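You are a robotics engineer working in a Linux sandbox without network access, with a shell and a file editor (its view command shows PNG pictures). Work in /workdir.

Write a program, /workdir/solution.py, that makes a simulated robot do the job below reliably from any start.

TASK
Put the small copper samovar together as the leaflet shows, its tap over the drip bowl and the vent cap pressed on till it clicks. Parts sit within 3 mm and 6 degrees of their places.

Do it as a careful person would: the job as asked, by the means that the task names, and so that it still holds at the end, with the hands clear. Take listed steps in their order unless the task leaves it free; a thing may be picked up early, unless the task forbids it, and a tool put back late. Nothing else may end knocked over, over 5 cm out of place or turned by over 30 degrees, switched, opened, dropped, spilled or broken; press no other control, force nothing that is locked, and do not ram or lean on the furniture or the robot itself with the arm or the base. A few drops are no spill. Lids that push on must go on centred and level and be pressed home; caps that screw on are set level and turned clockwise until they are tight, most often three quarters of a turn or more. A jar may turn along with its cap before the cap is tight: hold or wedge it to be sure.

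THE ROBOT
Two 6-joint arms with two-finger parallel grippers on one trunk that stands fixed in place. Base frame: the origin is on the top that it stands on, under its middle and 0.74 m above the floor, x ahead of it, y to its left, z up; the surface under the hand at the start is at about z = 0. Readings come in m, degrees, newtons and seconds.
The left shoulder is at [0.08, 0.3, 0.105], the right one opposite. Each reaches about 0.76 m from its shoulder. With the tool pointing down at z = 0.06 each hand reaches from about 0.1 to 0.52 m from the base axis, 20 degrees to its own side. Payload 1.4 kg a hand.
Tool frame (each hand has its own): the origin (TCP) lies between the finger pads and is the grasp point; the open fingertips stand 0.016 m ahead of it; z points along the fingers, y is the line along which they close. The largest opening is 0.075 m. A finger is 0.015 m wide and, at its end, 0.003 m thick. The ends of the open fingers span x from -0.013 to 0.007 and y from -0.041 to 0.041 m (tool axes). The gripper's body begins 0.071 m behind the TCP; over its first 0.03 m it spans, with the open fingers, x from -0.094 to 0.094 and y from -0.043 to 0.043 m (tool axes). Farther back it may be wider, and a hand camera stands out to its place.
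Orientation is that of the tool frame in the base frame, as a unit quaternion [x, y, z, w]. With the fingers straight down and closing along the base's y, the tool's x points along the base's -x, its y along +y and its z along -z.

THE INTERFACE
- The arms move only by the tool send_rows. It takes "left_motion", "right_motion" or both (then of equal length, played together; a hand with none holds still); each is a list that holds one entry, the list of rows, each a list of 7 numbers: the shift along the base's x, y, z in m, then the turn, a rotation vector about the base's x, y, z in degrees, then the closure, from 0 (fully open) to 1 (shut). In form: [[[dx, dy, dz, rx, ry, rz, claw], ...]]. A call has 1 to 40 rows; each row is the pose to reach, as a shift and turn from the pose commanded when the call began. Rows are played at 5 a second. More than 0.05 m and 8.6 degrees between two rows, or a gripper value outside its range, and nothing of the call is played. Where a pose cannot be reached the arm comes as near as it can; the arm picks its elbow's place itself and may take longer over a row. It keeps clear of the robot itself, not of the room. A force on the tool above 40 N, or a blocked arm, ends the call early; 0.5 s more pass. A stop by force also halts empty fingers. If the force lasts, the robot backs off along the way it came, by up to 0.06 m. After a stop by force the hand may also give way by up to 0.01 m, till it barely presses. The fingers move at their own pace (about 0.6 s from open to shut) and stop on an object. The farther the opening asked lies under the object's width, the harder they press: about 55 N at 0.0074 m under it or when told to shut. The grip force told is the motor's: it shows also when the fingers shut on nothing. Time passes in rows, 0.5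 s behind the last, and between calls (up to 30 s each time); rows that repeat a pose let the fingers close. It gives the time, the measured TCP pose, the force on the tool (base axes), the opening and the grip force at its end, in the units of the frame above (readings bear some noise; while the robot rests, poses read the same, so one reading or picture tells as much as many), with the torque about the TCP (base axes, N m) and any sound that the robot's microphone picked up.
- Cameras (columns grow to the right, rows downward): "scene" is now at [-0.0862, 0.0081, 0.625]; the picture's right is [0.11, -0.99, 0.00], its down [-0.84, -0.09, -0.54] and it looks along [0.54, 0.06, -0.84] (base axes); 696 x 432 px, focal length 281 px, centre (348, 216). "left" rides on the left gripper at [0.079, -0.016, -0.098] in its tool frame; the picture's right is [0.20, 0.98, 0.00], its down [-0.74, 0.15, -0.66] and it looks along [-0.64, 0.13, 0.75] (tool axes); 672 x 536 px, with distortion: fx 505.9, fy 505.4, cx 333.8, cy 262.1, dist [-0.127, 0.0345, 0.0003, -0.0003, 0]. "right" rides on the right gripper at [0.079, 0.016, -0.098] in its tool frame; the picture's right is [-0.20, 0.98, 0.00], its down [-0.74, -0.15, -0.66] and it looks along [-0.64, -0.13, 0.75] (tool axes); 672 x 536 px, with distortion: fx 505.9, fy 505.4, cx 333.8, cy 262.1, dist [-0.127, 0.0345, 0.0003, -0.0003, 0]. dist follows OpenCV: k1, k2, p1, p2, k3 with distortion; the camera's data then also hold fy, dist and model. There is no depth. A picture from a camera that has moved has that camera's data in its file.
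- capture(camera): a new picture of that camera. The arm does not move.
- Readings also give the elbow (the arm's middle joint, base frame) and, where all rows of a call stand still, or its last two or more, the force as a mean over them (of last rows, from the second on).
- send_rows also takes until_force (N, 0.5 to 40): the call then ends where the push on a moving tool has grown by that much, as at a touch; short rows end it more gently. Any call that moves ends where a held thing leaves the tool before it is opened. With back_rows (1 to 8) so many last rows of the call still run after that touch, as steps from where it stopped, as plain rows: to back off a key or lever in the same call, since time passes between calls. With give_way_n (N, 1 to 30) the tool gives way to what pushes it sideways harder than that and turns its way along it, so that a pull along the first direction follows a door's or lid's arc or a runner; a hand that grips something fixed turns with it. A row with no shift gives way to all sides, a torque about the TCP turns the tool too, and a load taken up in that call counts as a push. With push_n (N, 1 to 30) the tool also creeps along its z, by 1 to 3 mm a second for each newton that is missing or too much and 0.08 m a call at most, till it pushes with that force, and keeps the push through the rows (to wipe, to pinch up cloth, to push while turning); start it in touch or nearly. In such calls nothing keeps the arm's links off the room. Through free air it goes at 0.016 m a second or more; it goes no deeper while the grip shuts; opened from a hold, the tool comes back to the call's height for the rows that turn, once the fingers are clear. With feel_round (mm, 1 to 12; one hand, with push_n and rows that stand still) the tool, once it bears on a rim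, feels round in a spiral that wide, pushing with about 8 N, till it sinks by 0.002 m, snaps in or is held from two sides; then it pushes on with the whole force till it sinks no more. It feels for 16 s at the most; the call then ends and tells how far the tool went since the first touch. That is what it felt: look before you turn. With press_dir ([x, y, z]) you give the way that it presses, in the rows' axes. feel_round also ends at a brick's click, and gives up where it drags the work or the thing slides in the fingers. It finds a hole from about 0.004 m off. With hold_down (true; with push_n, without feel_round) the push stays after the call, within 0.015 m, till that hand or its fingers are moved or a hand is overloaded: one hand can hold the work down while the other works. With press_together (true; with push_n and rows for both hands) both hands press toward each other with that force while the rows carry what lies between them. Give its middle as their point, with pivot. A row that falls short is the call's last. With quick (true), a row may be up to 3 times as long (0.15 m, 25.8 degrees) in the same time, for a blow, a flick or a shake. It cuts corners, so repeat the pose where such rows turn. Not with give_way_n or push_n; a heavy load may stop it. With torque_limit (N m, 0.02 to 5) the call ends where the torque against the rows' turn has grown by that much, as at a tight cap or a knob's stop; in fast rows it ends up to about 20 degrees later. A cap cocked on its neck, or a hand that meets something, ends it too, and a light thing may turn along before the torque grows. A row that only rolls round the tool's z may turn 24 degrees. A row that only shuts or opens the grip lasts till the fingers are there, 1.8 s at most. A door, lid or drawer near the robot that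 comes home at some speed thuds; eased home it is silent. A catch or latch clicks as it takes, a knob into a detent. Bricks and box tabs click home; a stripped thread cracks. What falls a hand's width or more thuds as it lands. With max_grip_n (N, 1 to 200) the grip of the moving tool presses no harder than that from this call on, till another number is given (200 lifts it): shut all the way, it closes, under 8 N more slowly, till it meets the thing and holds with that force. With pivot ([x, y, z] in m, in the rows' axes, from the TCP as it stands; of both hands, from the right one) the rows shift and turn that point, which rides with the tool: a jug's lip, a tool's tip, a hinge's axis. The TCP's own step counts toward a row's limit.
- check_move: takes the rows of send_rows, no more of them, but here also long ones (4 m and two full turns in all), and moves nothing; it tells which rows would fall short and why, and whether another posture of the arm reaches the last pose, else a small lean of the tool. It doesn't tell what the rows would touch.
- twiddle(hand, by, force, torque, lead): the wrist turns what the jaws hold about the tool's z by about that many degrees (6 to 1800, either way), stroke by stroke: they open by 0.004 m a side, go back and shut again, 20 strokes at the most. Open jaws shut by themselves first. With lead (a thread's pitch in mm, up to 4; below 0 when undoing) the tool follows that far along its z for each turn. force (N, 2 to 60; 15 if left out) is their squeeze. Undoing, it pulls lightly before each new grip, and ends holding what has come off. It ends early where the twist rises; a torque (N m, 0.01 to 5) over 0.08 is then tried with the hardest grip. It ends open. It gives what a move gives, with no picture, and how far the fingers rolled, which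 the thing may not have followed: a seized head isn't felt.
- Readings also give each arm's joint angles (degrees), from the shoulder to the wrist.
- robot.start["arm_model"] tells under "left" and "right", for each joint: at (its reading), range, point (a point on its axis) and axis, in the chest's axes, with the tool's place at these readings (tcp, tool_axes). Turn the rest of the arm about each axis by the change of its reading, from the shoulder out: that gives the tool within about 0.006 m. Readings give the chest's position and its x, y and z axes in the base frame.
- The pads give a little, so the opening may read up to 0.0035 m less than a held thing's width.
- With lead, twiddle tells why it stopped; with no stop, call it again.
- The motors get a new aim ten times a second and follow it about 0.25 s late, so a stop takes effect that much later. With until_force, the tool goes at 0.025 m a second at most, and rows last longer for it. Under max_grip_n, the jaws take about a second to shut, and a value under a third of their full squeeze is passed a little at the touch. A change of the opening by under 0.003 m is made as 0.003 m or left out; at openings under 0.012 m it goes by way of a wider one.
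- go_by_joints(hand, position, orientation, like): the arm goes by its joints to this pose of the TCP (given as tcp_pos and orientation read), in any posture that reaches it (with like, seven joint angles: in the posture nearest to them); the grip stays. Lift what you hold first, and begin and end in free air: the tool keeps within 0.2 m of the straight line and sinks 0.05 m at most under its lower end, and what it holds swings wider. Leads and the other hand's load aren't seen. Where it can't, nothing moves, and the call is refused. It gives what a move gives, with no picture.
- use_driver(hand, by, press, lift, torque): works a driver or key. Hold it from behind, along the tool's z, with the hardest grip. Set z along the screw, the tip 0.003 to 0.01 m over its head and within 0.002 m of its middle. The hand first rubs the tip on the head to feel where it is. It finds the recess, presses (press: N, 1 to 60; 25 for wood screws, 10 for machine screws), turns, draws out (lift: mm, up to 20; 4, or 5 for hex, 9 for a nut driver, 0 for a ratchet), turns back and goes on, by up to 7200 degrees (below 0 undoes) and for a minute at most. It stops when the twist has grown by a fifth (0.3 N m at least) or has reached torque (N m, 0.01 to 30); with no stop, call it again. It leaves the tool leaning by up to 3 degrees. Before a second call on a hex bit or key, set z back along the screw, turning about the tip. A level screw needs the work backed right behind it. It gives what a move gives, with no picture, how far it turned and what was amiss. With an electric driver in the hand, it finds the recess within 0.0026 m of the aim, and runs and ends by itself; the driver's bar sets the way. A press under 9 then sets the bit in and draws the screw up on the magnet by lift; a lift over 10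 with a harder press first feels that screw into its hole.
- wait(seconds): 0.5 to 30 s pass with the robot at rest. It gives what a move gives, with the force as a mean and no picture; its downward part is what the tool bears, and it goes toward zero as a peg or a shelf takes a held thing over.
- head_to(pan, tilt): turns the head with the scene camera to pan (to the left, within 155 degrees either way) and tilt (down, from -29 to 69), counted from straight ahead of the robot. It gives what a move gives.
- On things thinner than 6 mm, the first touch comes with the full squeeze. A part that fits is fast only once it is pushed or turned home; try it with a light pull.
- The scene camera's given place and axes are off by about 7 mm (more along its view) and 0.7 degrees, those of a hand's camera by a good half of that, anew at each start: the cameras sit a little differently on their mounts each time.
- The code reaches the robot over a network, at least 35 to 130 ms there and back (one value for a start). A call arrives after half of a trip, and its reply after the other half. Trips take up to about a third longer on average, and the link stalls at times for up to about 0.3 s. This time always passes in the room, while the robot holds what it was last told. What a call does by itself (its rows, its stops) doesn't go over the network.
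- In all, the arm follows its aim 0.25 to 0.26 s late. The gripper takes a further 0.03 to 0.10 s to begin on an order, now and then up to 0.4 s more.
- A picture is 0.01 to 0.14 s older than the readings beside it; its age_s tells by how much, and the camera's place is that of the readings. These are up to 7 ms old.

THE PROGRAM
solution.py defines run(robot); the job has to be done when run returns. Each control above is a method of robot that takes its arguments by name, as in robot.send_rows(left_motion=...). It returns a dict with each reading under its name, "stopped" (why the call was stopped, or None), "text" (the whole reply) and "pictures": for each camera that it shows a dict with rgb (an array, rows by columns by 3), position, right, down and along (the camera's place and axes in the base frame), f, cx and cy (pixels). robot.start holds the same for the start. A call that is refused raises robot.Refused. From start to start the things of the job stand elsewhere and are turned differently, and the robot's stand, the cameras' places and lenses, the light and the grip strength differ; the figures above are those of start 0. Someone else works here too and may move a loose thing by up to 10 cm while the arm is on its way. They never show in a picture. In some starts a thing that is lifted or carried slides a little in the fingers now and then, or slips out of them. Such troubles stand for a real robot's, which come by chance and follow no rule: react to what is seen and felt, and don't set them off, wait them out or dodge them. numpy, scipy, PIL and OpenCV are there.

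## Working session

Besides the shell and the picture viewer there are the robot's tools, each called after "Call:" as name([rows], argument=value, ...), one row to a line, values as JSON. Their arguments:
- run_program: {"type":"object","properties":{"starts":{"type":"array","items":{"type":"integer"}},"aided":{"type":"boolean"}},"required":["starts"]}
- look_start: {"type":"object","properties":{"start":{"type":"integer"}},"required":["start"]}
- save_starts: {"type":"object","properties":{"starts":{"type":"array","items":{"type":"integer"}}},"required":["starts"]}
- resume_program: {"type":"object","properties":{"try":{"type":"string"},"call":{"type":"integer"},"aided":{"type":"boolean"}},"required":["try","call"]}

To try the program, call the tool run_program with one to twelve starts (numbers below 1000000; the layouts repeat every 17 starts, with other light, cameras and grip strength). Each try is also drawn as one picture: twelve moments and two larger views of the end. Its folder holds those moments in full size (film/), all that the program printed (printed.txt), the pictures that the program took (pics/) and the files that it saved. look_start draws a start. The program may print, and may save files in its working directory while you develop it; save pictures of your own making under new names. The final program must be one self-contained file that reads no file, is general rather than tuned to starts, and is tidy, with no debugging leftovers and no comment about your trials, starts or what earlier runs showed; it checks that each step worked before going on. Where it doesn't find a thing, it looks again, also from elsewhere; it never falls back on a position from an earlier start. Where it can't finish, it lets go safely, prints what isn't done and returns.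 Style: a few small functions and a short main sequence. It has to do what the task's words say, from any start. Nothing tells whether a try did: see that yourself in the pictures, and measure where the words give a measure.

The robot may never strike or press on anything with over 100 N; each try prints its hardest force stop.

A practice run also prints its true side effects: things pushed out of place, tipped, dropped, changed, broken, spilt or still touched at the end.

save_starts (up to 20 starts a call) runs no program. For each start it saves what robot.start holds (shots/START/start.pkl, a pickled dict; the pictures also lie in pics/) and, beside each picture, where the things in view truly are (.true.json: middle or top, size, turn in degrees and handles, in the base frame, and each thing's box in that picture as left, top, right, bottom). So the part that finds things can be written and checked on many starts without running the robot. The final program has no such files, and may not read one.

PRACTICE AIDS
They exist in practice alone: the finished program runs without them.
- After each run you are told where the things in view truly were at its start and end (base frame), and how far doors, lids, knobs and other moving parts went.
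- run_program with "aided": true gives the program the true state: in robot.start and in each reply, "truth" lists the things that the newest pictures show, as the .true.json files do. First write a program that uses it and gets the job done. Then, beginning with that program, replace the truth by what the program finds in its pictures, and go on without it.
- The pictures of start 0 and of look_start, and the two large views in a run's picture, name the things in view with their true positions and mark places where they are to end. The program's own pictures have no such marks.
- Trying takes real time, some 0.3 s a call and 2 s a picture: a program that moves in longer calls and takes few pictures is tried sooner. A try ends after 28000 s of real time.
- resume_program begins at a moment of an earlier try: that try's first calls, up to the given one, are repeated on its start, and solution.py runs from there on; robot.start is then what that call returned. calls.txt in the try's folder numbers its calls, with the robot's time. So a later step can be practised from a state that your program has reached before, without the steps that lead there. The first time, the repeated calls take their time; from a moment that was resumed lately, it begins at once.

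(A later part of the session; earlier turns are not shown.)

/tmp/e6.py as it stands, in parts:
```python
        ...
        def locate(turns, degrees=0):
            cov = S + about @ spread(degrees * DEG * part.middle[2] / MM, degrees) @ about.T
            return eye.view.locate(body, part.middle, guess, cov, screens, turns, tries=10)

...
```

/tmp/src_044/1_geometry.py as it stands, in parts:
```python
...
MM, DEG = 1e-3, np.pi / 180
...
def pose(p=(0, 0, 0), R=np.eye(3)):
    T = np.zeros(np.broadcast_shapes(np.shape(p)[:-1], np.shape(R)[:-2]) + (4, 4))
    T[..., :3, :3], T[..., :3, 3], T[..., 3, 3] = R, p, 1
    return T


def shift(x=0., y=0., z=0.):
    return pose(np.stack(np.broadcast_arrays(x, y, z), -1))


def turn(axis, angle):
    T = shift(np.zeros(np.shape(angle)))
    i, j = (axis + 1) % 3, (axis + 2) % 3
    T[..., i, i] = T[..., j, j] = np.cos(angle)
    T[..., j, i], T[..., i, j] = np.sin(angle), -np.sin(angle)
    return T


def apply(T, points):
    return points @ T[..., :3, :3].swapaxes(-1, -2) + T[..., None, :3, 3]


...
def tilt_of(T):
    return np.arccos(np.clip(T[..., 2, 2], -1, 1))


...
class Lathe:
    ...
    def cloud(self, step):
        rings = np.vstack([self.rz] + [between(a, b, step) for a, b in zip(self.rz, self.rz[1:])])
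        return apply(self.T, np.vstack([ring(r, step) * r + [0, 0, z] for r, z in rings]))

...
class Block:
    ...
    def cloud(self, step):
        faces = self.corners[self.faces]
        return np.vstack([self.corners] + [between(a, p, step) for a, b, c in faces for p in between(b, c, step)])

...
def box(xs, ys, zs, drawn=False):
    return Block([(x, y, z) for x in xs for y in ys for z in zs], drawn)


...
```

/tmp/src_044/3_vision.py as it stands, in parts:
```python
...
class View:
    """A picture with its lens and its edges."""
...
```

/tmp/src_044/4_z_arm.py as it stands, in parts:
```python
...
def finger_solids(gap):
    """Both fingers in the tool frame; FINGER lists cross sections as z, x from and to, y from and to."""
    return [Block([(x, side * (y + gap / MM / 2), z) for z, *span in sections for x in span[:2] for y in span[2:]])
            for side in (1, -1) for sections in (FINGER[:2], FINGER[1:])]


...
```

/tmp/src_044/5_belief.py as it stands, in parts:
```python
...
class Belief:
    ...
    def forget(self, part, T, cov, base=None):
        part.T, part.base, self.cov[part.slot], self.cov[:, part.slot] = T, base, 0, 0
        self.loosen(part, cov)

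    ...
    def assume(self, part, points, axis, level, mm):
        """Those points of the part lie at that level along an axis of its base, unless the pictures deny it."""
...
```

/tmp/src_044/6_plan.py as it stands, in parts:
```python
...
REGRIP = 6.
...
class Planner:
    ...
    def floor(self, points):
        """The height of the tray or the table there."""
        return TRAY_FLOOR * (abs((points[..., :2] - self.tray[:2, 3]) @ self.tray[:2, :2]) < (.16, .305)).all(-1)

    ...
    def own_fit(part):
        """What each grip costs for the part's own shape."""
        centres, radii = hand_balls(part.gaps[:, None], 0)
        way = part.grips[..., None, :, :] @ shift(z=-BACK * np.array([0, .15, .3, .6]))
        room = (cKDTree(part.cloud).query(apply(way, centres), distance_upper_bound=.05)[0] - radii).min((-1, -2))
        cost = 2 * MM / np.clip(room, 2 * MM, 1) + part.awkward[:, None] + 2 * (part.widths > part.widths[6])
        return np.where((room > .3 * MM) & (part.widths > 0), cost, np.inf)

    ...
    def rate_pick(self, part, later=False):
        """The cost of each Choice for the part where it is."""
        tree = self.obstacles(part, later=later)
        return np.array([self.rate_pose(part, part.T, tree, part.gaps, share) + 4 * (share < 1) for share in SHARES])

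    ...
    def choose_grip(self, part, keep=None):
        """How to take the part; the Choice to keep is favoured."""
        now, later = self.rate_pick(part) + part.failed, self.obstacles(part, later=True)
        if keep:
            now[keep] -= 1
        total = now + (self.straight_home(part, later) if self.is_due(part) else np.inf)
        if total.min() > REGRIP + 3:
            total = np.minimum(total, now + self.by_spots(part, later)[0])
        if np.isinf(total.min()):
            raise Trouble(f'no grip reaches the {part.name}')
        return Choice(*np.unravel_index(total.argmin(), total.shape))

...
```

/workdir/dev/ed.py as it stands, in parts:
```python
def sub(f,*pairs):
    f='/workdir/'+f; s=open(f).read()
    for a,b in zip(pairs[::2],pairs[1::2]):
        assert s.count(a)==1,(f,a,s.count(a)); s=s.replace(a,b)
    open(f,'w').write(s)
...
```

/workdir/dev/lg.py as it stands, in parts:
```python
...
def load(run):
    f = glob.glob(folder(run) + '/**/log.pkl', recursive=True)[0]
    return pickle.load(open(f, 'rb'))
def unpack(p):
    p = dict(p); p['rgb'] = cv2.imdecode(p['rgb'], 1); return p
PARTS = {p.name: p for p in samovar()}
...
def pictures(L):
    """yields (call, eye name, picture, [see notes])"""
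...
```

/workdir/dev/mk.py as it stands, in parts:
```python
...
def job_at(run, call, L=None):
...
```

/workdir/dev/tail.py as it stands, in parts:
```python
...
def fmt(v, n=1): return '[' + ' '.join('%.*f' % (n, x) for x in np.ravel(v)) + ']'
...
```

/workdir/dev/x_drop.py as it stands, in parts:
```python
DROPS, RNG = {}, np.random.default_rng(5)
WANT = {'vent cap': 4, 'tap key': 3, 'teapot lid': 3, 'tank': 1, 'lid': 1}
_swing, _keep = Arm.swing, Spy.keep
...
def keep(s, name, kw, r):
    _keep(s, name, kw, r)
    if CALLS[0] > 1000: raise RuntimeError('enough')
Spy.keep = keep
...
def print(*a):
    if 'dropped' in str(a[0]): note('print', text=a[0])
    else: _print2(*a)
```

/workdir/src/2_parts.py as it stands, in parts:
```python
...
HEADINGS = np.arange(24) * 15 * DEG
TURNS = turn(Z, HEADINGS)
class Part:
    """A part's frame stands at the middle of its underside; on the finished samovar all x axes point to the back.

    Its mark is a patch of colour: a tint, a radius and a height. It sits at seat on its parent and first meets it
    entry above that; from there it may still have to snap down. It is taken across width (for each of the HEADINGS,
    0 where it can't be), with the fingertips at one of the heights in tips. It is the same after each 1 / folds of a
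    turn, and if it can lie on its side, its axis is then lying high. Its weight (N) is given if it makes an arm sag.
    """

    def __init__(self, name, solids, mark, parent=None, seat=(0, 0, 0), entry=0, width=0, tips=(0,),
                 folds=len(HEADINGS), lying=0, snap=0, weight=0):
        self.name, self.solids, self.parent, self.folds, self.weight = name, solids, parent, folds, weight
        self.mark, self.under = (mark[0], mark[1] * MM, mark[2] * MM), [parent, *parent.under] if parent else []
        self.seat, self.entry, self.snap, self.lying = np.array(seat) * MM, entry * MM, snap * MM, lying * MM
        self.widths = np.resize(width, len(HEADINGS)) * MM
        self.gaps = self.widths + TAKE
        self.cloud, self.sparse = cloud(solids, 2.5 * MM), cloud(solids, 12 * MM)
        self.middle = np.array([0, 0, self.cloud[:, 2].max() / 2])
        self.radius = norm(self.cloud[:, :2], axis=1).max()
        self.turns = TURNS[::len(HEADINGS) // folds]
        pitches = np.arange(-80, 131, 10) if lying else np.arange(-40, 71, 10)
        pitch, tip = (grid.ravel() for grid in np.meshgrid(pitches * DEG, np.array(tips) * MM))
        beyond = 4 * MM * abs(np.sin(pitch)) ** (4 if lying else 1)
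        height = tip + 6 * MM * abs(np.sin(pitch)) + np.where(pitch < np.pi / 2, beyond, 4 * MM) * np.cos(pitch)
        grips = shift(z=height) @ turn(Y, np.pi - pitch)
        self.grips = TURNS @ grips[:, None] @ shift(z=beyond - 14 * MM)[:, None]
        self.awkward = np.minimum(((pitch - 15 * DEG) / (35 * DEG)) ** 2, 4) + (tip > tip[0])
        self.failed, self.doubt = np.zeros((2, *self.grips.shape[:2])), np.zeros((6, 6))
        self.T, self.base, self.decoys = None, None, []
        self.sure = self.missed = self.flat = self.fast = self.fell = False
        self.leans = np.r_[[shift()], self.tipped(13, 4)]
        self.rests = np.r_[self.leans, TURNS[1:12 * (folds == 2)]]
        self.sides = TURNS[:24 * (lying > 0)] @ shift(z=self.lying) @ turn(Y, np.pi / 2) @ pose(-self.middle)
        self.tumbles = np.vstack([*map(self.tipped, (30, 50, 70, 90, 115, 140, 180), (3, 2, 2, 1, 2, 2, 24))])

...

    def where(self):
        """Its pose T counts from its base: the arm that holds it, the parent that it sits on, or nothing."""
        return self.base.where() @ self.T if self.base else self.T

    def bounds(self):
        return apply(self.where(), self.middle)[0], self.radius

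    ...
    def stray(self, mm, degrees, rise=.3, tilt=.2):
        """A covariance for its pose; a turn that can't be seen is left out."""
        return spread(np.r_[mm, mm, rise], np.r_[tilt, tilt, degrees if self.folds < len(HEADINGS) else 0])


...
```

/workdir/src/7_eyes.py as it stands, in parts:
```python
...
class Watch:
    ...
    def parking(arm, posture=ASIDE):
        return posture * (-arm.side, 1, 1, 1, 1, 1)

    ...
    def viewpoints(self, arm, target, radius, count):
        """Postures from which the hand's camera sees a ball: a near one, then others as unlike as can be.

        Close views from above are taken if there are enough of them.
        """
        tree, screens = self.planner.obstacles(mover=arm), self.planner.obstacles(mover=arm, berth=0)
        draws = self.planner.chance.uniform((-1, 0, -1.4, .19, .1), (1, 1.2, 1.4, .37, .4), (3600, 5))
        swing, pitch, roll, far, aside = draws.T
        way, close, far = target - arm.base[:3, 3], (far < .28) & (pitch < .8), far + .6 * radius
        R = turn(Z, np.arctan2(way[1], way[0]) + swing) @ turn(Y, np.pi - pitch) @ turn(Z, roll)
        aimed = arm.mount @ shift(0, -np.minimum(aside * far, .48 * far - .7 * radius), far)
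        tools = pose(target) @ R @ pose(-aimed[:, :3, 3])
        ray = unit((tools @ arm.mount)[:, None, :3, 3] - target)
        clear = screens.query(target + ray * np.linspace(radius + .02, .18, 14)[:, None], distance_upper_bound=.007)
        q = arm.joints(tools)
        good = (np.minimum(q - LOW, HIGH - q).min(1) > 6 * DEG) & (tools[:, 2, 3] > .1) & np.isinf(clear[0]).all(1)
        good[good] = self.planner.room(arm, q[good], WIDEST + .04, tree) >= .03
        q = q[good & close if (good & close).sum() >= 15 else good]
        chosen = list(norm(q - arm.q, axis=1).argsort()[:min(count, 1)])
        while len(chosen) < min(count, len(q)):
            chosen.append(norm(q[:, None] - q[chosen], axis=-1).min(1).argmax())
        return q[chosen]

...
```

```bash
cd /workdir/dev && export OMP_NUM_THREADS=1 && cat slips.py mk.py lg.py ed.py | head -120; timeout 500 python3 drops.py 046
```

```text
from lg import *
for f in sorted(glob.glob('/workdir/runs/0[2-9]*/printed.txt')):
    if 'left the tool' not in open(f).read(): continue
    d=os.path.dirname(f)
    if not glob.glob(d+'/**/log.pkl',recursive=True): continue
    L=load(d)
    for i,e in enumerate(L):
        if e[0]=='call' and 'left the tool' in str(e[4].get('stopped')):
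            pl=[x for x in L[i:i+4] if x[0]=='note' and x[2]=='play'][0][3]
            prev=[x for x in L[:i] if x[0]=='note' and x[2]=='play' and x[3]['arm']==pl['arm']][-1][3]
            name=[x for x in L[:i] if x[0]=='note' and x[2]=='>pick'][-1][3]['part']
            nxt=[x[3] for x in L[i:] if x[0]=='note' and x[2]=='see' and x[3]['part']==name and x[3]['ok'] and x[3]['eye']!='scene']
            w=nxt[0]['where'] if nxt else None
            if pl['load'] is None: continue
            rows=len(list(e[3].values())[0][0])
            print(d[-13:],e[1],name,e[4]['stopped'][11:17],'of',rows,'from',fmt(prev['load'][:3,3]*1e3,0) if prev['load'] is not None else None,'stop',fmt(pl['load'][:3,3]*1e3,0),
                  'found' ,(fmt(w[:3,3]*1e3,0),'d %.0f'%(norm((w-pl['load'])[:2,3])*1e3),'tilt %.0f'%(tilt_of(w)/DEG)) if nxt else None, e[4].get('heard'))
"""job_at(run, call): a Job with the logged beliefs (no covariances)"""
from lg import *
class R: pass
def job_at(run, call, L=None):
    L = L or load(run); st = dict(L[0][4]); st['pictures'] = {c: dict(p, rgb=np.zeros((16, 16, 3), np.uint8)) for c, p in st['pictures'].items()}
    r = R(); r.start = st; job = Job(r); by = {a.name: a for a in job.arms}; poses = {}; seated = {}
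    for e in L:
        if e[1] > call: break
        if e[0] == 'call' and 'left_tcp_pos' in e[4]:
            for a in job.arms: a.note(e[4])
        if e[0] == 'note' and e[2] == 'see':
            if e[3]['eye'] in by: by[e[3]['eye']].error = e[3]['error']
            seated[e[3]['part']] = e[3]['seated']
        if e[0] == 'note' and e[2].startswith('<'): poses = e[3]['poses']
    for p in job.parts:
        if p.name in poses:
            p.T, p.sure = poses[p.name], True
            if p.parent and seated.get(p.name): p.T, p.base, p.snap = inv(p.parent.where()) @ p.T, p.parent, 0
    job.planner.tray = shift(job.foot.T[0, 3] - .02, job.foot.T[1, 3])
    return job
"""log tools: load(run) ; python3 dev/lg.py run [see|play|all] [from] [to]"""
import sys, glob, pickle, os
sys.path.insert(0, '/workdir')
import numpy as np, cv2
src = ''.join(open(f).read() for f in sorted(glob.glob('/workdir/src/[0-9]*.py')))
exec(src)
exec(open('/workdir/dev/tail.py').read().split('class Spy')[0])
def fmt(v, n=1): return '[' + ' '.join('%.*f' % (n, x) for x in np.ravel(v)) + ']'
def folder(run):
    return run if os.path.isdir(run) else sorted(glob.glob('/workdir/runs/*%s*' % run))[-1]
def load(run):
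    f = glob.glob(folder(run) + '/**/log.pkl', recursive=True)[0]
    return pickle.load(open(f, 'rb'))
def unpack(p):
    p = dict(p); p['rgb'] = cv2.imdecode(p['rgb'], 1); return p
PARTS = {p.name: p for p in samovar()}
def centre(name, T): return apply(T, PARTS[name].middle + [{'foot': -.040, 'tank': -.0265}.get(name, 0), 0, 0])[0]
def pictures(L):
    """yields (call, eye name, picture, [see notes])"""
    out = []; last = {}
    for e in L:
        if e[0] == 'call':
            for c, p in e[4]['pictures'].items():
                if e[2] == 'capture' or e[2] == 'start':
                    last[c] = (e[1], c, p, []); out.append(last[c])
        elif e[2] == 'see': last[e[3]['eye']][3].append(e[3])
    return out
def overlay(p, notes, scale=2, crop=None, guess=False):
    pic = unpack(p); v = View(pic)
    im = cv2.resize(pic['rgb'][..., ::-1].copy(), None, fx=scale, fy=scale, interpolation=cv2.INTER_CUBIC)
    box = None
    for n in notes:
        part = PARTS[n['part']]
        screens = [(PARTS[s].solids if s != 'hand' else finger_solids(n['opening']), T) for s, T in n['screens']]
        for T, col in ([(n['guess'], (255, 0, 0))] if guess or not n['ok'] else []) + [(n['fit'][2], (0, 255, 0) if n['ok'] else (0, 0, 255))]:
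            pts, ways = v.outline(part.solids, T, screens, 3)
            if len(pts):
                px = v.project(apply(T, pts))
                for u in (px + .5) * scale - .5: cv2.circle(im, (int(u[0] * 16), int(u[1] * 16)), 10, col, -1, cv2.LINE_AA, 4)
                if crop == n['part']: box = px.min(0), px.max(0)
    if box is not None:
        c, r = (box[0] + box[1]) / 2 * scale, ((box[1] - box[0]).max() / 2 + 25) * scale
        im = cv2.resize(cv2.getRectSubPix(im, (int(2 * r), int(2 * r)), tuple(map(float, c))), (480, 480), interpolation=cv2.INTER_AREA)
    return im
if __name__ == '__main__':
    L = load(sys.argv[1]); what = sys.argv[2] if len(sys.argv) > 2 else 'all'
    a, b = (int(sys.argv[3]) if len(sys.argv) > 3 else 0), (int(sys.argv[4]) if len(sys.argv) > 4 else 10 ** 6)
    for e in L:
        if not a <= e[1] <= b: continue
        if e[0] == 'call':
            if e[4].get('stopped'): print(e[1], 'STOPPED', e[4]['stopped'])
            snd = [l for l in (e[4].get('text') or '').split('\n') if 'sound' in l.lower() or 'heard' in l.lower()]
            if snd: print(e[1], 'SOUND', snd)
            continue
        tag, n = e[2], e[3]
        if tag == 'see' and what in ('all', 'see'):
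            inn = twist(inv(n['guess']) @ n['fit'][2]); sd = np.sqrt(np.diag(n['S']))
            t = n['truth']; d = ''
            if t: d = 'e-t ' + fmt((centre(n['part'], n['where']) - t['centre']) / MM) + ' tilt %.0f/%d' % (tilt_of(n['where']) / DEG, t['tilt']) + (' yaw %.0f/%.0f' % (yaw_of(n['where']) / DEG, (t['yaw'] + 270) % 360 - 180) if PARTS[n['part']].folds < 24 else '')
            print(e[1], ' see', n['eye'][0], n['part'], 'HELD' if n['held'] else '', 'ok' if n['ok'] else 'FAIL', '/'.join('%.2f' % s[0] for s in n['scores']), 'inn', fmt(inn[:3] / MM), fmt(inn[3:] / DEG, 0), n['moved'], d)
        elif tag == 'play' and what in ('all', 'play'):
            lag = np.r_[n['reading'][:3, 3] - n['aim'][:3, 3], twist(n['reading'] @ inv(n['aim']))[3:]]
            print(e[1], ' play', n['arm'][0], 'tool', fmt(n['tool'][:3, 3] / MM), 'lag', fmt(lag[:3] / MM), fmt(lag[3:] / DEG), 'F', fmt(n['force']), 'open %.1f' % (n['opening'] / MM), ('load ' + fmt(n['load'][:3, 3] / MM) + ' tilt %.1f' % (tilt_of(n['load']) / DEG)) if n['load'] is not None else '')
        elif tag[0] == '>': print(e[1], tag, n['part'])
        elif tag in ('<lower', '<press'): print(e[1], tag, n['result'])
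        elif tag not in ('see', 'play') and tag[0] != '<': print(e[1], tag, n)
def sub(f,*pairs):
    f='/workdir/'+f; s=open(f).read()
    for a,b in zip(pairs[::2],pairs[1::2]):
        assert s.count(a)==1,(f,a,s.count(a)); s=s.replace(a,b)
    open(f,'w').write(s)
def cut(f,a,b,new):
    f='/workdir/'+f; s=open(f).read(); assert s.count(a)==1,(f,a,s.count(a)); i=s.index(a); j=s.index(b,i+1) if b else len(s)
    open(f,'w').write(s[:i]+new+s[j:])
046_start2020 522
   61 grate [144 9 58] -> ('[147 6 12]', 0) seen (5, 0) took 14 
   78 grate [167 6 66] -> ('[169 10 12]', 0) seen (5, 0) took 13 
   123 drip bowl [266 361 56] -> ('[269 360 19]', 0) seen (5, 0) took 12 
   138 drip bowl [285 333 59] -> ('[289 334 19]', 0) seen (5, 0) took 12 
   178 vent cap [372 200 56] -> ('[377 200 15]', 0) seen (5, 0) took 12 
   192 vent cap [376 199 55] -> ('[381 198 15]', 0) seen (5, 0) took 12 
   206 vent cap [379 198 58] -> ('[385 197 15]', 0) seen (5, 0) took 14 
   222 vent cap [384 196 56] -> ('[389 195 15]', 0) seen (5, 0) took 12 
   259 tank [421 392 57] -> ('[431 416 70]', 0) seen (5, 0) took 12 
   334 tap key [211 17 69] -> ('[167 9 8]', 103) seen (22, 95) took [] {'no grip reaches the .': 9, 'the  is nowhere to be ': 2, 'Stopped: the  could no': 1, 'Not in place: , lid, v': 1, 'calls 522 cpu 807 cloc': 1}
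046_start2022 1001
   65 grate REAL -> ('[169 58 12]', 0) seen (3, 0) took 10 {'stopped in row 5 (left': 1}
   78 grate [187 48 67] -> ('[188 53 12]', 0) seen (5, 0) took 12 
   93 grate [259 53 83] -> ('[262 55 18]', 0) seen (5, 0) took 14 
   136 drip bowl [232 472 58] -> ('[255 472 13]', 0) seen (5, 1) took 12 
   150 drip bowl [256 473 59] -> ('[257 474 13]', 0) seen (5, 0) took 13 
   191 tap key [502 103 60] -> ('[503 105 28]', 0) seen (5, 0) took 14 
   207 tap key [506 110 65] -> ('[508 112 28]', 0) seen (5, 1) took 14 
   223 tap key [507 108 61] -> ('[508 110 28]', 0) seen (5, 0) took 16 
   266 tank [448 299 55] -> ('[410 299 70]', 0) seen (7, 0) took 15 
046_start2024 574
   63 grate [271 154 58] -> ('[266 156 18]', 0) seen (5, 0) took 12 
   78 grate [322 103 96] -> ('[318 105 18]', 0) seen (5, 1) took 12 
   120 drip bowl [259 240 57] -> ('[254 242 19]', 0) seen (5, 0) took 12 
   135 drip bowl [295 163 69] -> ('[290 166 19]', 0) seen (5, 0) took 13 
   173 tank [411 194 58] -> ('[427 194 70]', 0) seen (5, 0) took 12 
   247 tap key [149 138 57] -> ('[141 138 22]', 0) seen (5, 0) took 14 
   263 tap key [147 140 58] -> ('[159 171 8]', 103) seen (208, 93) took [] {'the  is nowhere to be ': 2, 'no grip reaches the .': 8, 'Stopped: the  could no': 1, 'Not in place: , lid, v': 1, 'calls 574 cpu 595 cloc': 1}
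046_start2026 1001
   102 grate [438 -72 78] -> ('[435 -81 18]', 0) seen (5, 0) took 13 
   117 grate [442 -72 56] -> ('[437 -80 18]', 0) seen (5, 0) took 12 
   160 drip bowl [156 -73 59] -> ('[147 -58 13]', 0) seen (5, 0) took 14 
   176 drip bowl [149 -53 59] -> ('[147 -59 13]', 0) seen (5, 0) took 12 
   216 tank [461 93 49] -> ('[419 68 70]', 0) seen (5, 0) took 13 {'the right arm fell sho': 1}
   265 tap key [151 -368 57] -> ('[116 -389 8]', 102) seen [] took [] {'the  is nowhere to be ': 9, 'calls 1001 cpu 492 clo': 1}
046_start2028 1001
   78 grate [170 -188 58] -> ('[180 -191 12]', 0) seen (5, 0) took 13 
   94 grate [228 -160 77] -> ('[234 -157 26]', 0) seen (5, 0) took 12 
   138 drip bowl [295 240 71] -> ('[307 246 19]', 0) seen (5, 0) took 14 
   154 drip bowl [297 246 59] -> ('[307 247 19]', 0) seen (5, 0) took 12 
   192 tank [453 207 57] -> ('[433 212 70]', 0) seen (7, 0) took 15 
   242 tap key [430 -386 56] -> ('[439 -384 22]', 0) seen (5, 0) took 12 
   256 tap key [431 -387 55] -> ('[441 -386 22]', 0) seen (5, 1) took 12 
   271 tap key [442 -325 73] -> ('[458 -369 8]', 102) seen (374, 91) took [] {'the  is nowhere to be ': 5, 'no grip reaches the .': 6, 'calls 1001 cpu 775 clo': 1}
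046_start2031 79
   65 grate [197 -32 80] -> ('[203 -33 21]', 30) seen (7, 143) took [] {'no grip reaches the .': 11, 'Stopped: the  could no': 1, 'Not in place: , drip b': 1, 'calls 79 cpu 123 clock': 1}
```

```bash
cd /workdir/dev && export OMP_NUM_THREADS=1 && grep -n "lying\|tumbles\|sides\|\.fell" ../src/*.py && cat > /tmp/t1.py <<'E'
from lg import *
for n,sides in (('tap key',((102,0),(103,0),(70,90),(69,90))),('vent cap',((90,0),(139,0),(135,0)))):
    p=PARTS[n]
    for t,s in sides:
        T=turn(Y,t*DEG)@turn(Z,s*DEG)@pose(-p.middle); z=apply(T,p.cloud)[:,2]
        low=p.cloud[z<z.min()+.0004]
        print(n,t,s,'middle z %.1f'%(-z.min()*1e3),'contacts z',np.unique(np.round(low[:,2]*1e3)))
E
cp /tmp/t1.py t1.py && python3 t1.py; rm t1.py
python3 - <<'E'
import glob,json,collections
c=collections.Counter()
for f in glob.glob('/workdir/shots/*/**/*scene*.true.json',recursive=True):
    d=json.load(open(f))
    things=d if isinstance(d,list) else d.get('things',d)
    for t in things: c[t['name'],round(t.get('tilt',0)/10)*10]+=1
print(c)
E
```

```text
../src/2_parts.py:14:    turn, and if it can lie on its side, its axis is then lying high. Its weight (N) is given if it makes an arm sag.
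../src/2_parts.py:18:                 folds=len(HEADINGS), lying=0, snap=0, weight=0):
../src/2_parts.py:21:        self.seat, self.entry, self.snap, self.lying = np.array(seat) * MM, entry * MM, snap * MM, lying * MM
../src/2_parts.py:28:        pitches = np.arange(-80, 131, 10) if lying else np.arange(-40, 71, 10)
../src/2_parts.py:30:        beyond = 4 * MM * abs(np.sin(pitch)) ** (4 if lying else 1)
../src/2_parts.py:37:        self.sure = self.missed = self.flat = self.fast = self.fell = False
../src/2_parts.py:40:        self.sides = TURNS[:24 * (lying > 0)] @ shift(z=self.lying) @ turn(Y, np.pi / 2) @ pose(-self.middle)
../src/2_parts.py:41:        self.tumbles = np.vstack([*map(self.tipped, (30, 50, 70, 90, 115, 140, 180), (3, 2, 2, 1, 2, 2, 24))])
../src/2_parts.py:140:               width=[28, 0, 0, 0, 0, 0, 5.6, 0, 0, 0, 0, 0], tips=(21, 28), folds=2, lying=6)
../src/2_parts.py:144:               ('brass', 8, 11), lid, (43, 0, 12), entry=5, width=15.2, tips=(4, 7), lying=7.6, snap=2.4)
../src/6_plan.py:132:            spots = np.r_[spots[:10], (spots[:4] @ part.sides[::3]).reshape(-1, 1, 4, 4)]
../src/7_eyes.py:40:        if part.lying and (lying := locate(part.sides)).merit > fit.merit + 2:
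../src/7_eyes.py:41:            fit = lying
../src/7_eyes.py:42:        if part.fell and (tumbled := locate(part.tumbles, 7)).merit > max(fit.merit + 4, 15):
../src/7_eyes.py:73:            elif part.lying and abs(part.T[2, 2]) < .5:
../src/7_eyes.py:74:                self.belief.assume(part, part.middle[None], Z, floor + part.lying, .5)
../src/7_eyes.py:185:        if part.sure and part.lying:
../src/7_eyes.py:204:        part.sure, part.missed, part.fell = False, True, True
../src/7_eyes.py:214:        """Finds the parts; looks at the foot from several sides show how each arm lies off its readings."""
tap key 102 0 middle z 7.7 contacts z [17.]
tap key 103 0 middle z 7.6 contacts z [17. 42. 43.]
tap key 70 90 middle z 11.2 contacts z [ 2. 14. 27. 28.]
tap key 69 90 middle z 11.3 contacts z [ 0.  1.  2. 14. 28.]
vent cap 90 0 middle z 7.6 contacts z [ 0.  3.  6.  8. 10. 13. 14.]
vent cap 139 0 middle z 8.8 contacts z [14. 17. 18.]
vent cap 135 0 middle z 8.8 contacts z [14. 17. 18.]
Counter({('iron grate', 0): 34, ('copper samovar tank', 0): 34, ('copper samovar lid', 0): 34, ('brass crown', 0): 34, ('small white teapot', 0): 34, ('steel tea infuser', 0): 34, ('samovar foot', 0): 34, ('green tray', 0): 34, ('samovar leaflet', 0): 34, ('brass drip bowl', 0): 32, ('brass vent cap', 0): 32, ('brass tap key', 0): 32, ('small teapot lid', 0): 28, ('small teapot lid', 20): 6, ('brass vent cap', 90): 2})
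```

```bash
cd /workdir/dev && export OMP_NUM_THREADS=1 && rm -rf /tmp/src_046 && cp -r ../src /tmp/src_046 && python3 - <<'E'
from ed import *
sub('src/2_parts.py',
"""    0 where it can't be), with the fingertips at one of the heights in tips. It is the same after each 1 / folds of a
    turn, and if it can lie on its side, its axis is then lying high. Its weight (N) is given if it makes an arm sag.
""","""    0 where it can't be), with the fingertips at one of the heights in tips. It is the same after each 1 / folds of a
    turn. It may lie on the table in the ways listed in lying, the steadiest first: a tilt and a turn about its axis, in
    degrees. Its weight (N) is given if it makes an arm sag.
""",
"folds=len(HEADINGS), lying=0, snap=0","folds=len(HEADINGS), lying=(), snap=0",
"self.seat, self.entry, self.snap, self.lying = np.array(seat) * MM, entry * MM, snap * MM, lying * MM",
"self.seat, self.entry, self.snap, self.lying = np.array(seat) * MM, entry * MM, snap * MM, lying",
"""        pitch, tip = (grid.ravel() for grid in np.meshgrid(pitches * DEG, np.array(tips) * MM))
        beyond = 4 * MM * abs(np.sin(pitch)) ** (4 if lying else 1)
""","""        pitch, tip = (grid.ravel() for grid in np.meshgrid(pitches * DEG, np.array(tips) * MM))
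        beyond = np.where(tip > tip[0], 4, reach) * MM * abs(np.sin(pitch)) ** (4 if lying else 1)
""",
"lying=(), snap=0, weight=0","lying=(), reach=4, snap=0, weight=0",
"        self.sides = TURNS[:24 * (lying > 0)] @ shift(z=self.lying) @ turn(Y, np.pi / 2) @ pose(-self.middle)\n",
"        self.sides = np.reshape([self.laid(*way) for way in lying], (-1, 4, 4))\n",
"        self.tumbles = np.vstack([*map(self.tipped, (30, 50, 70, 90, 115, 140, 180), (3, 2, 2, 1, 2, 2, 24))])\n",
"        self.tumbles = np.vstack([*map(self.tipped, (30, 50, 70, 90), (3, 2, 2, 1))])\n",
"""    def where(self):
        \"\"\"Its pose T""","""    def laid(self, tilt, spin):
        \"\"\"The poses in which it lies that way, toward each of the HEADINGS, with its middle over the origin.\"\"\"
        T = turn(Y, tilt * DEG) @ turn(Z, spin * DEG) @ pose(-self.middle)
        return TURNS @ shift(z=-apply(T, self.cloud)[:, 2].min()) @ T

    def where(self):
        \"\"\"Its pose T""",
"tips=(21, 28), folds=2, lying=6)","tips=(21, 28), folds=2,\n               lying=((103, 0), (70, 90)), reach=.5)",
"lying=7.6, snap=2.4)","lying=((90, 0), (139, 0)),\n               snap=2.4)")
sub('src/6_plan.py',"part.sides[::3])","part.sides[:24:3])")
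sub('src/7_eyes.py',"""            elif part.lying and abs(part.T[2, 2]) < .5:
                self.belief.assume(part, part.middle[None], Z, floor + part.lying, .5)
""","""            elif part.lying and tilt_of(part.T) > 60 * DEG:
                side = part.sides[abs(tilt_of(part.sides) - tilt_of(part.T)).argmin()]
                self.belief.assume(part, part.middle[None], Z, floor + apply(side, part.middle)[0, 2], .5)
""")
E
cat > tside.py <<'E'
"""which hand and pitch take a part lying in each way, heading and place"""
from mk import *
import time
run=sys.argv[1]; L=load(run); name=sys.argv[2]
call=[e[1] for e in L if e[0]=='note' and e[2]=='>pick' and e[3]['part']==name][0]
job=job_at(run,call,L); P=job.planner; part=[p for p in job.parts if p.name==name][0]
for a in job.arms: a.q=job.parking(a)
at=part.T[:3,3].copy()
for k,way in enumerate(part.lying):
    res=''
    for side in part.sides[24*k:24*k+24:3]:
        part.T=shift(at[0],at[1],P.floor(at))@side; t=time.time()
        now=(P.rate_pick(part)+P.own_fit(part)).min()
        try: c=P.choose_grip(part); res+=' %s%+d/g%d/h%d(%.0f,%.0fs)'%('LR'[c.hand],round((np.pi-np.arctan2(part.grips[c.grip,0][0,2],part.grips[c.grip,0][2,2])%(2*np.pi))/DEG),c.grip//22,c.heading,now,time.time()-t)
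        except Trouble: res+='  --(%.0f)'%now
    print(name,fmt(at*1e3,0),way,res,flush=True)
E
(timeout 550 python3 tside.py 046_start2024 'tap key' &  timeout 550 python3 tside.py 046_start2028 'tap key'; wait)
```

```text
tap key [147 133 -0] (103, 0)  L+70/g0/h0(7,2s) L+70/g0/h0(6,2s) R+120/g0/h0(7,23s) R+120/g0/h0(7,22s) L+70/g0/h0(6,2s) R-80/g0/h12(7,23s) R-60/g0/h12(7,23s) L+110/g0/h0(7,23s)
tap key [428 -385 -0] (103, 0)  R+130/g0/h0(7,23s) R+130/g0/h0(7,23s) R-60/g0/h12(7,24s)  --(inf) R-70/g0/h12(7,23s) R+70/g0/h0(7,2s) R+70/g0/h0(7,24s) R+100/g0/h0(7,24s)
tap key [147 133 -0] (70, 90)  L+40/g0/h18(2,3s) L+40/g0/h18(2,3s)  --(4) R+70/g0/h18(5,23s) L+40/g0/h18(2,3s) L+40/g0/h18(2,3s) L+60/g0/h18(3,3s) L+50/g0/h18(3,3s)
tap key [428 -385 -0] (70, 90)  R+70/g0/h18(4,2s) R+60/g0/h18(4,2s) R+60/g0/h18(3,3s) R-50/g1/h6(4,26s) R-30/g0/h6(3,23s) R+40/g0/h18(2,2s) R+50/g0/h18(3,2s) R+70/g0/h18(4,2s)
```

```bash
cd /workdir/dev && cat tumb.py; ls -d ../runs/04[0-6]* | head -80 | tr '\n' ' '; for d in ../runs/04[0-6]*; do find $d -name log.pkl; done | wc -l
```

```text
from lg import *
class Eye: pass
n=0
for d in sorted(sum([glob.glob('/workdir/runs/%s*'%a) for a in sys.argv[1:]],[])):
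    if not glob.glob(d+'/**/log.pkl',recursive=True): continue
    L=load(d); tr={}
    for e in L:
        if e[0]=='call':
            for t in e[4].get('truth') or []: tr.setdefault(t['name'],t)
    tray=shift(*tr['green tray']['centre'][:2])
    for c,eye,p,notes in pictures(L):
        notes=[x for x in notes if x['moved']=='MAKEOUT' and x['truth'] and x['fit'][0]<.6 and not PARTS[x['part']].lying and x['part']!='foot']
        if not notes: continue
        E=Eye(); V=E.view=View(unpack(p)); E.error=0; E.camera=lambda e:notes[0]['camera']; Sv=Survey(E,tray)
        for x in notes:
            part=PARTS[x['part']]; n+=1
            screens=[(PARTS[k].solids if k!='hand' else finger_solids(x['opening']) + [box((-95, 28), (-90, 90), (-72, -90))],T) for k,T in x['screens']]
            body,about=part.solids[:1] if part.folds==1 else part.solids,adjoint(pose(part.middle))
            up=V.locate(body,part.middle,x['guess'],x['S'],screens,part.rests,tries=8)
            tu=V.locate(body,part.middle,x['guess'],x['S']+about@spread(np.r_[0,0,5],7)@about.T,screens,part.tumbles,tries=12)
            if tu.score>.42 and tu.merit>up.merit:
                W=x['camera']@tu.T; t=true_pose(x['truth'])
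                print(d[-9:],c,eye,x['part'],'old %.2f'%x['fit'][0],'up %.2f %.0f'%up[:2],'tu %.2f %.0f'%tu[:2],'tilt %.0f'%(tilt_of(W)/DEG),'share %.2f tint %.2f'%(V.share(part.solids,tu.T,screens),Sv.tinted(part,tu.T)),'d %.0f'%(norm((apply(W,part.middle)-apply(t,part.middle))[0,:2])*1e3),flush=True)
print(n)
../runs/040_start1020 ../runs/040_start1021 ../runs/040_start1022 ../runs/040_start1023 ../runs/040_start1024 ../runs/040_start1025 ../runs/041_start1024 ../runs/041_start1026 ../runs/041_start1027 ../runs/041_start1028 ../runs/041_start1029 ../runs/041_start1030 ../runs/041_start1031 ../runs/041_start1032 ../runs/041_start1033 ../runs/041_start1034 ../runs/041_start1035 ../runs/041_start1036 ../runs/042_start1035 ../runs/042_start2003 ../runs/042_start2005 ../runs/042_start2007 ../runs/042_start2009 ../runs/042_start2011 ../runs/043_start2003 ../runs/043_start2007 ../runs/043_start2013 ../runs/043_start2015 ../runs/043_start2017 ../runs/043_start2019 ../runs/044_start3000 ../runs/044_start3001 ../runs/044_start3002 ../runs/044_start3003 ../runs/044_start3004 ../runs/044_start3005 ../runs/044_start3006 ../runs/044_start3007 ../runs/044_start3008 ../runs/044_start3009 ../runs/044_start3010 ../runs/044_start3011 ../runs/045_start3005 ../runs/045_start3008 ../runs/045_start3011 ../runs/046_start2020 ../runs/046_start2022 ../runs/046_start2024 ../runs/046_start2026 ../runs/046_start2028 ../runs/046_start2031 39
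```

```bash
cd /workdir/dev && export OMP_NUM_THREADS=1 && cat > tlie.py <<'E'
"""replay of make_out for the key and the cap: which way of lying wins, against the truth"""
from lg import *
import collections
C=collections.Counter()
for d in sorted(sum([glob.glob('/workdir/runs/%s*'%a) for a in sys.argv[1:]],[])):
    if not glob.glob(d+'/**/log.pkl',recursive=True): continue
    L=load(d)
    for c,eye,p,notes in pictures(L):
        notes=[x for x in notes if x['moved']=='MAKEOUT' and x['truth'] and PARTS[x['part']].lying]
        if not notes: continue
        V=View(unpack(p))
        for x in notes:
            part=PARTS[x['part']]; t=x['truth']
            screens=[(PARTS[k].solids if k!='hand' else finger_solids(x['opening']) + [box((-95, 28), (-90, 90), (-72, -90))],T) for k,T in x['screens']]
            off=norm((apply(x['camera']@x['guess'],part.middle)[0]-t['centre'])[:2])*1e3
            fits=[V.locate(part.solids,part.middle,x['guess'],x['S'],screens,turns,tries=10) for turns in (part.rests,part.sides[:24],part.sides[24:])]
            k=int(np.argmax([f.merit-2*(i>0) for i,f in enumerate(fits)])); f=fits[k]; W=x['camera']@f.T
            dist=norm((apply(W,part.middle)[0]-t['centre'])[:2])*1e3
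            good=dist<10 and abs(tilt_of(W)/DEG-t['tilt'])<15
            C[x['part'],t['tilt']>45,'good' if good and f.score>.45 else 'weak' if f.score<=.45 else 'WRONG']+=1
            if not good and f.score>.45 or t['tilt']>45 and x['part']=='tap key' and off<70: print(d[-13:],c,eye,x['part'],'true tilt',t['tilt'],'off %.0f'%off,' '.join('%.2f/%.0f'%g[:2] for g in fits),'->',k,'tilt %.0f d %.0f'%(tilt_of(W)/DEG,dist),flush=True)
print(C)
E
(timeout 570 python3 tlie.py 041 042 043 > /tmp/a.txt & timeout 570 python3 tlie.py 045 046 > /tmp/b.txt; wait); cat /tmp/a.txt; echo; head -70 /tmp/b.txt; tail -1 /tmp/b.txt
```

```text
041_start1027 44 left tap key true tilt 0 off 10 0.50/14 0.30/0 0.30/0 -> 0 tilt 0 d 10
041_start1027 46 left vent cap true tilt 0 off 18 0.69/18 0.69/18 0.69/18 -> 0 tilt 0 d 12
041_start1034 28 right tap key true tilt 0 off 10 0.00/-inf 0.26/-2 0.45/3 -> 2 tilt 69 d 12
041_start1034 54 left tap key true tilt 0 off 10 0.56/16 0.52/11 0.52/11 -> 0 tilt 1 d 13
042_start2005 12 left tap key true tilt 0 off 37 0.67/20 0.29/-4 0.26/-3 -> 0 tilt 1 d 11
042_start2009 58 left tap key true tilt 0 off 19 0.46/10 0.45/10 0.45/10 -> 0 tilt 1 d 17
042_start2009 60 left vent cap true tilt 0 off 7 0.60/17 0.53/13 0.47/9 -> 0 tilt 1 d 11
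043_start2015 19 left tap key true tilt 0 off 190 0.22/-7 0.45/5 0.26/-3 -> 1 tilt 105 d 178
043_start2015 33 right vent cap true tilt 0 off 217 0.34/1 0.22/-4 0.48/3 -> 2 tilt 140 d 230
043_start2017 15 left tap key true tilt 0 off 12 0.60/16 0.23/-6 0.27/-5 -> 0 tilt 1 d 13
Counter({('tap key', False, 'weak'): 54, ('vent cap', False, 'weak'): 24, ('tap key', False, 'good'): 21, ('vent cap', False, 'good'): 21, ('tap key', False, 'WRONG'): 7, ('vent cap', False, 'WRONG'): 3, ('vent cap', True, 'good'): 2})

045_start3008 10 left tap key true tilt 0 off 12 0.67/23 0.54/15 0.54/15 -> 0 tilt 1 d 12
045_start3008 227 left vent cap true tilt 139 off 11 0.00/-inf 0.00/-inf 0.68/12 -> 2 tilt 136 d 15
045_start3008 236 right vent cap true tilt 139 off 323 0.21/-6 0.28/-7 0.48/9 -> 2 tilt 137 d 314
045_start3008 238 right vent cap true tilt 139 off 323 0.21/-7 0.27/-4 0.45/7 -> 2 tilt 138 d 329
045_start3008 243 left vent cap true tilt 139 off 323 0.26/-6 0.27/-5 0.49/3 -> 2 tilt 134 d 298
045_start3008 261 left vent cap true tilt 139 off 297 0.28/-4 0.22/-5 0.49/10 -> 2 tilt 137 d 305
045_start3008 268 right vent cap true tilt 139 off 297 0.22/-5 0.50/5 0.50/9 -> 2 tilt 137 d 314
045_start3008 270 right vent cap true tilt 139 off 297 0.27/-3 0.57/14 0.36/-1 -> 1 tilt 89 d 295
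045_start3011 11 left vent cap true tilt 0 off 17 0.60/13 0.60/13 0.60/13 -> 0 tilt 0 d 15
046_start2020 339 right tap key true tilt 103 off 45 0.27/-4 0.64/21 0.22/-8 -> 1 tilt 102 d 4
046_start2020 341 right tap key true tilt 103 off 45 0.52/5 0.65/21 0.41/-0 -> 1 tilt 104 d 5
046_start2020 346 left tap key true tilt 103 off 45 0.37/4 0.70/16 0.34/-1 -> 1 tilt 103 d 6
046_start2020 348 left tap key true tilt 103 off 45 0.27/-6 0.50/10 0.30/-6 -> 1 tilt 102 d 4
046_start2020 354 left tap key true tilt 103 off 15 0.27/-7 0.66/25 0.24/-6 -> 1 tilt 104 d 5
046_start2020 356 left tap key true tilt 103 off 15 0.25/-4 0.55/18 0.33/0 -> 1 tilt 102 d 5
046_start2020 358 left tap key true tilt 103 off 3 0.23/-7 0.55/15 0.33/-0 -> 1 tilt 102 d 1
046_start2020 361 left tap key true tilt 103 off 3 0.29/-4 0.62/13 0.23/-6 -> 1 tilt 103 d 5
046_start2020 366 right tap key true tilt 103 off 3 0.25/-6 0.58/15 0.26/-3 -> 1 tilt 101 d 6
046_start2020 368 right tap key true tilt 103 off 4 0.19/-8 0.57/15 0.25/-6 -> 1 tilt 101 d 6
046_start2020 370 right tap key true tilt 103 off 4 0.41/2 0.46/7 0.25/-5 -> 1 tilt 104 d 7
046_start2020 375 left tap key true tilt 103 off 4 0.29/-3 0.62/18 0.17/-10 -> 1 tilt 105 d 8
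046_start2020 377 left tap key true tilt 103 off 4 0.26/-5 0.59/17 0.31/-1 -> 1 tilt 102 d 0
046_start2020 432 left tap key true tilt 103 off 15 0.23/-6 0.56/17 0.32/-2 -> 1 tilt 105 d 5
046_start2020 435 left tap key true tilt 103 off 15 0.22/-9 0.52/17 0.26/-6 -> 1 tilt 102 d 3
046_start2020 436 left tap key true tilt 103 off 5 0.26/-6 0.49/5 0.26/-4 -> 1 tilt 102 d 4
046_start2020 439 left tap key true tilt 103 off 5 0.24/-6 0.52/12 0.33/0 -> 1 tilt 102 d 0
046_start2020 444 right tap key true tilt 103 off 5 0.26/-7 0.61/16 0.27/-4 -> 1 tilt 101 d 4
046_start2020 446 right tap key true tilt 103 off 5 0.26/-6 0.54/12 0.24/-7 -> 1 tilt 104 d 3
046_start2020 476 right tap key true tilt 103 off 26 0.24/-7 0.43/6 0.18/-14 -> 1 tilt 103 d 6
046_start2020 479 right tap key true tilt 103 off 26 0.11/-16 0.60/19 0.18/-10 -> 1 tilt 102 d 5
046_start2020 484 left tap key true tilt 103 off 26 0.25/-6 0.29/-3 0.32/-3 -> 2 tilt 68 d 13
046_start2020 486 left tap key true tilt 103 off 26 0.29/-2 0.61/18 0.24/-6 -> 1 tilt 103 d 4
046_start2022 309 right tap key true tilt 70 off 20 0.40/6 0.31/-3 0.62/21 -> 2 tilt 70 d 5
046_start2022 311 right tap key true tilt 70 off 20 0.17/-11 0.30/-6 0.55/13 -> 2 tilt 70 d 3
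046_start2022 315 left tap key true tilt 70 off 20 0.15/-12 0.21/-9 0.47/7 -> 2 tilt 71 d 4
046_start2022 317 left tap key true tilt 70 off 20 0.32/-4 0.26/-6 0.45/7 -> 2 tilt 71 d 10
046_start2022 369 right tap key true tilt 70 off 38 0.28/-5 0.22/-11 0.49/6 -> 2 tilt 71 d 8
046_start2022 371 right tap key true tilt 70 off 38 0.21/-9 0.24/-11 0.52/8 -> 2 tilt 70 d 3
046_start2022 375 left tap key true tilt 70 off 38 0.15/-13 0.22/-10 0.47/4 -> 2 tilt 71 d 4
046_start2022 377 left tap key true tilt 70 off 38 0.37/3 0.24/-11 0.52/8 -> 2 tilt 71 d 9
046_start2022 389 right tap key true tilt 70 off 7 0.30/-3 0.24/-5 0.48/13 -> 2 tilt 70 d 4
046_start2022 391 right tap key true tilt 70 off 7 0.24/-10 0.25/-4 0.53/18 -> 2 tilt 70 d 3
046_start2022 395 left tap key true tilt 70 off 7 0.21/-7 0.22/-7 0.44/9 -> 2 tilt 71 d 3
046_start2022 397 left tap key true tilt 70 off 7 0.24/-5 0.25/-4 0.45/7 -> 2 tilt 68 d 4
046_start2022 426 right tap key true tilt 70 off 26 0.30/-1 0.23/-8 0.45/8 -> 2 tilt 69 d 5
046_start2022 428 right tap key true tilt 70 off 26 0.19/-9 0.25/-7 0.56/17 -> 2 tilt 70 d 3
046_start2022 432 left tap key true tilt 70 off 26 0.21/-15 0.23/-8 0.44/7 -> 2 tilt 71 d 3
046_start2022 435 left tap key true tilt 70 off 26 0.15/-11 0.30/-3 0.46/5 -> 2 tilt 70 d 5
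046_start2022 439 left tap key true tilt 70 off 38 0.22/-8 0.21/-13 0.48/4 -> 2 tilt 71 d 4
046_start2022 442 left tap key true tilt 70 off 38 0.30/-11 0.12/-16 0.47/1 -> 2 tilt 71 d 5
046_start2022 447 right tap key true tilt 70 off 38 0.23/-7 0.20/-15 0.45/-1 -> 2 tilt 70 d 6
046_start2022 449 right tap key true tilt 70 off 38 0.22/-9 0.22/-13 0.50/6 -> 2 tilt 70 d 4
046_start2022 482 right tap key true tilt 70 off 7 0.35/1 0.23/-6 0.46/12 -> 2 tilt 70 d 5
046_start2022 484 right tap key true tilt 70 off 7 0.24/-7 0.26/-4 0.55/20 -> 2 tilt 70 d 3
046_start2022 488 left tap key true tilt 70 off 7 0.21/-9 0.23/-5 0.47/12 -> 2 tilt 70 d 3
046_start2022 490 left tap key true tilt 70 off 7 0.33/-1 0.23/-6 0.42/8 -> 2 tilt 69 d 4
046_start2022 519 right tap key true tilt 70 off 28 0.29/-3 0.24/-8 0.48/9 -> 2 tilt 71 d 7
046_start2022 521 right tap key true tilt 70 off 28 0.17/-17 0.21/-11 0.52/13 -> 2 tilt 70 d 3
046_start2022 525 left tap key true tilt 70 off 28 0.15/-14 0.21/-10 0.46/7 -> 2 tilt 71 d 3
046_start2022 527 left tap key true tilt 70 off 28 0.29/-2 0.21/-9 0.40/5 -> 2 tilt 70 d 14
046_start2022 565 right tap key true tilt 70 off 7 0.32/-1 0.23/-6 0.49/12 -> 2 tilt 70 d 4
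046_start2022 568 right tap key true tilt 70 off 7 0.28/-6 0.21/-8 0.53/17 -> 2 tilt 70 d 6
046_start2022 573 left tap key true tilt 70 off 7 0.22/-8 0.20/-7 0.45/10 -> 2 tilt 71 d 4
046_start2022 575 left tap key true tilt 70 off 7 0.20/-10 0.28/-3 0.51/14 -> 2 tilt 70 d 4
046_start2022 592 left tap key true tilt 70 off 62 0.22/-9 0.27/-13 0.20/-11 -> 0 tilt 1 d 60
046_start2022 594 left tap key true tilt 70 off 62 0.20/-14 0.05/-18 0.05/-18 -> 0 tilt 2 d 50
046_start2022 598 right tap key true tilt 70 off 62 0.22/-14 0.04/-18 0.04/-18 -> 0 tilt 2 d 56
046_start2022 600 right tap key true tilt 70 off 62 0.21/-11 0.14/-18 0.36/-13 -> 0 tilt 14 d 48
046_start2022 614 right tap key true tilt 70 off 29 0.29/-2 0.23/-8 0.49/9 -> 2 tilt 70 d 7
046_start2022 616 right tap key true tilt 70 off 29 0.20/-9 0.22/-10 0.49/9 -> 2 tilt 70 d 4
Counter({('tap key', True, 'weak'): 208, ('tap key', True, 'good'): 127, ('tap key', True, 'WRONG'): 80, ('tap key', False, 'weak'): 27, ('tap key', False, 'good'): 13, ('vent cap', False, 'good'): 11, ('vent cap', True, 'good'): 11, ('vent cap', True, 'WRONG'): 7, ('vent cap', False, 'weak'): 3, ('tap key', False, 'WRONG'): 3, ('vent cap', True, 'weak'): 3, ('vent cap', False, 'WRONG'): 1})
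```

```bash
cd /workdir/dev && export OMP_NUM_THREADS=1 && python3 - <<'E'
from ed import *
sub('src/7_eyes.py',
"        if part.lying and (lying := locate(part.sides)).merit > fit.merit + 2:",
"        if part.lying and (lying := locate(part.sides if part.fell else part.sides[:24])).merit > fit.merit + 2:",
"        if part.sure and part.lying:\n            self.belief.forget(part, pose(part.bounds()[0] - part.middle), part.stray(4, 3, 3, 2))\n",
"        if part.sure and (part.lying or part.fell):\n            at = part.bounds()[0]\n            self.belief.forget(part, shift(*at[:2], self.planner.floor(at)), part.stray(4, 3, 3, 2))\n",
"(-1, 0, -1.4, .19, .1)","(-1, 0, -1.4, .19, .2)")
sub('src/6_plan.py',
"        if total.min() > REGRIP + 3:\n","        if total.min() > REGRIP + 3 and np.isfinite((now + self.own_fit(part)).min()):\n")
sub('dev/x_drop.py',"WANT = {'vent cap': 4, 'tap key': 3, 'teapot lid': 3, 'tank': 1, 'lid': 1}","WANT = {'grate': 0, 'drip bowl': 0, 'vent cap': 0, 'tap key': 0, 'teapot lid': 3, 'tank': 0, 'lid': 1}",
"CALLS[0] > 1000","CALLS[0] > 1100")
E
sed -n 178,208p ../src/7_eyes.py; grep -n "find(\|\.find)" ../src/*.py
```

```text
        for x, y in product((.15, .5, .33), self.planner.tray[1, 3] + np.arange(-2, 3) * .2):
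            if arm := next(self.visit(np.array([x, y, 0]), .07, 1), None):
                self.look(arm)
                yield self.guess(arm, [part])

    def find(self, part):
        """Takes one likely place after another, until a hand's camera sees the part there."""
        part.decoys = []
        if part.sure and (part.lying or part.fell):
            at = part.bounds()[0]
            self.belief.forget(part, shift(*at[:2], self.planner.floor(at)), part.stray(4, 3, 3, 2))
            part.sure = False
        for _ in chain([None], map(self.search, (ASIDE, RAISED, RAISED, ASIDE)), self.sweep(part)):
            if part.T is not None:
                if self.inspect(part):
                    return
                part.decoys += [part.where()[:3, 3]] * (not part.sure)
                self.lose(part)
        raise Trouble(f'the {part.name} is nowhere to be seen')

    def lose(self, part):
        self.belief.forget(part, None, part.doubt)
        part.sure = part.missed = part.flat = False

    def fallen(self, part):
        """A part that has left the fingers is first looked for under them."""
        at = part.bounds()[0]
        self.belief.forget(part, shift(*at[:2], self.planner.floor(at)), part.stray(15, 3, 4, 2))
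        part.sure, part.missed, part.fell = False, True, True

    def keep_track(self):
../src/7_eyes.py:183:    def find(self, part):
../src/7_eyes.py:213:                    self.find(part)
../src/7_eyes.py:224:            self.find(self.foot)
../src/7_eyes.py:234:                    self.find(part)
../src/8_job.py:19:                self.find(part)
../src/8_job.py:137:            self.find(part)
../src/8_job.py:210:                    (self.inspect if part.base else self.find)(part)
```

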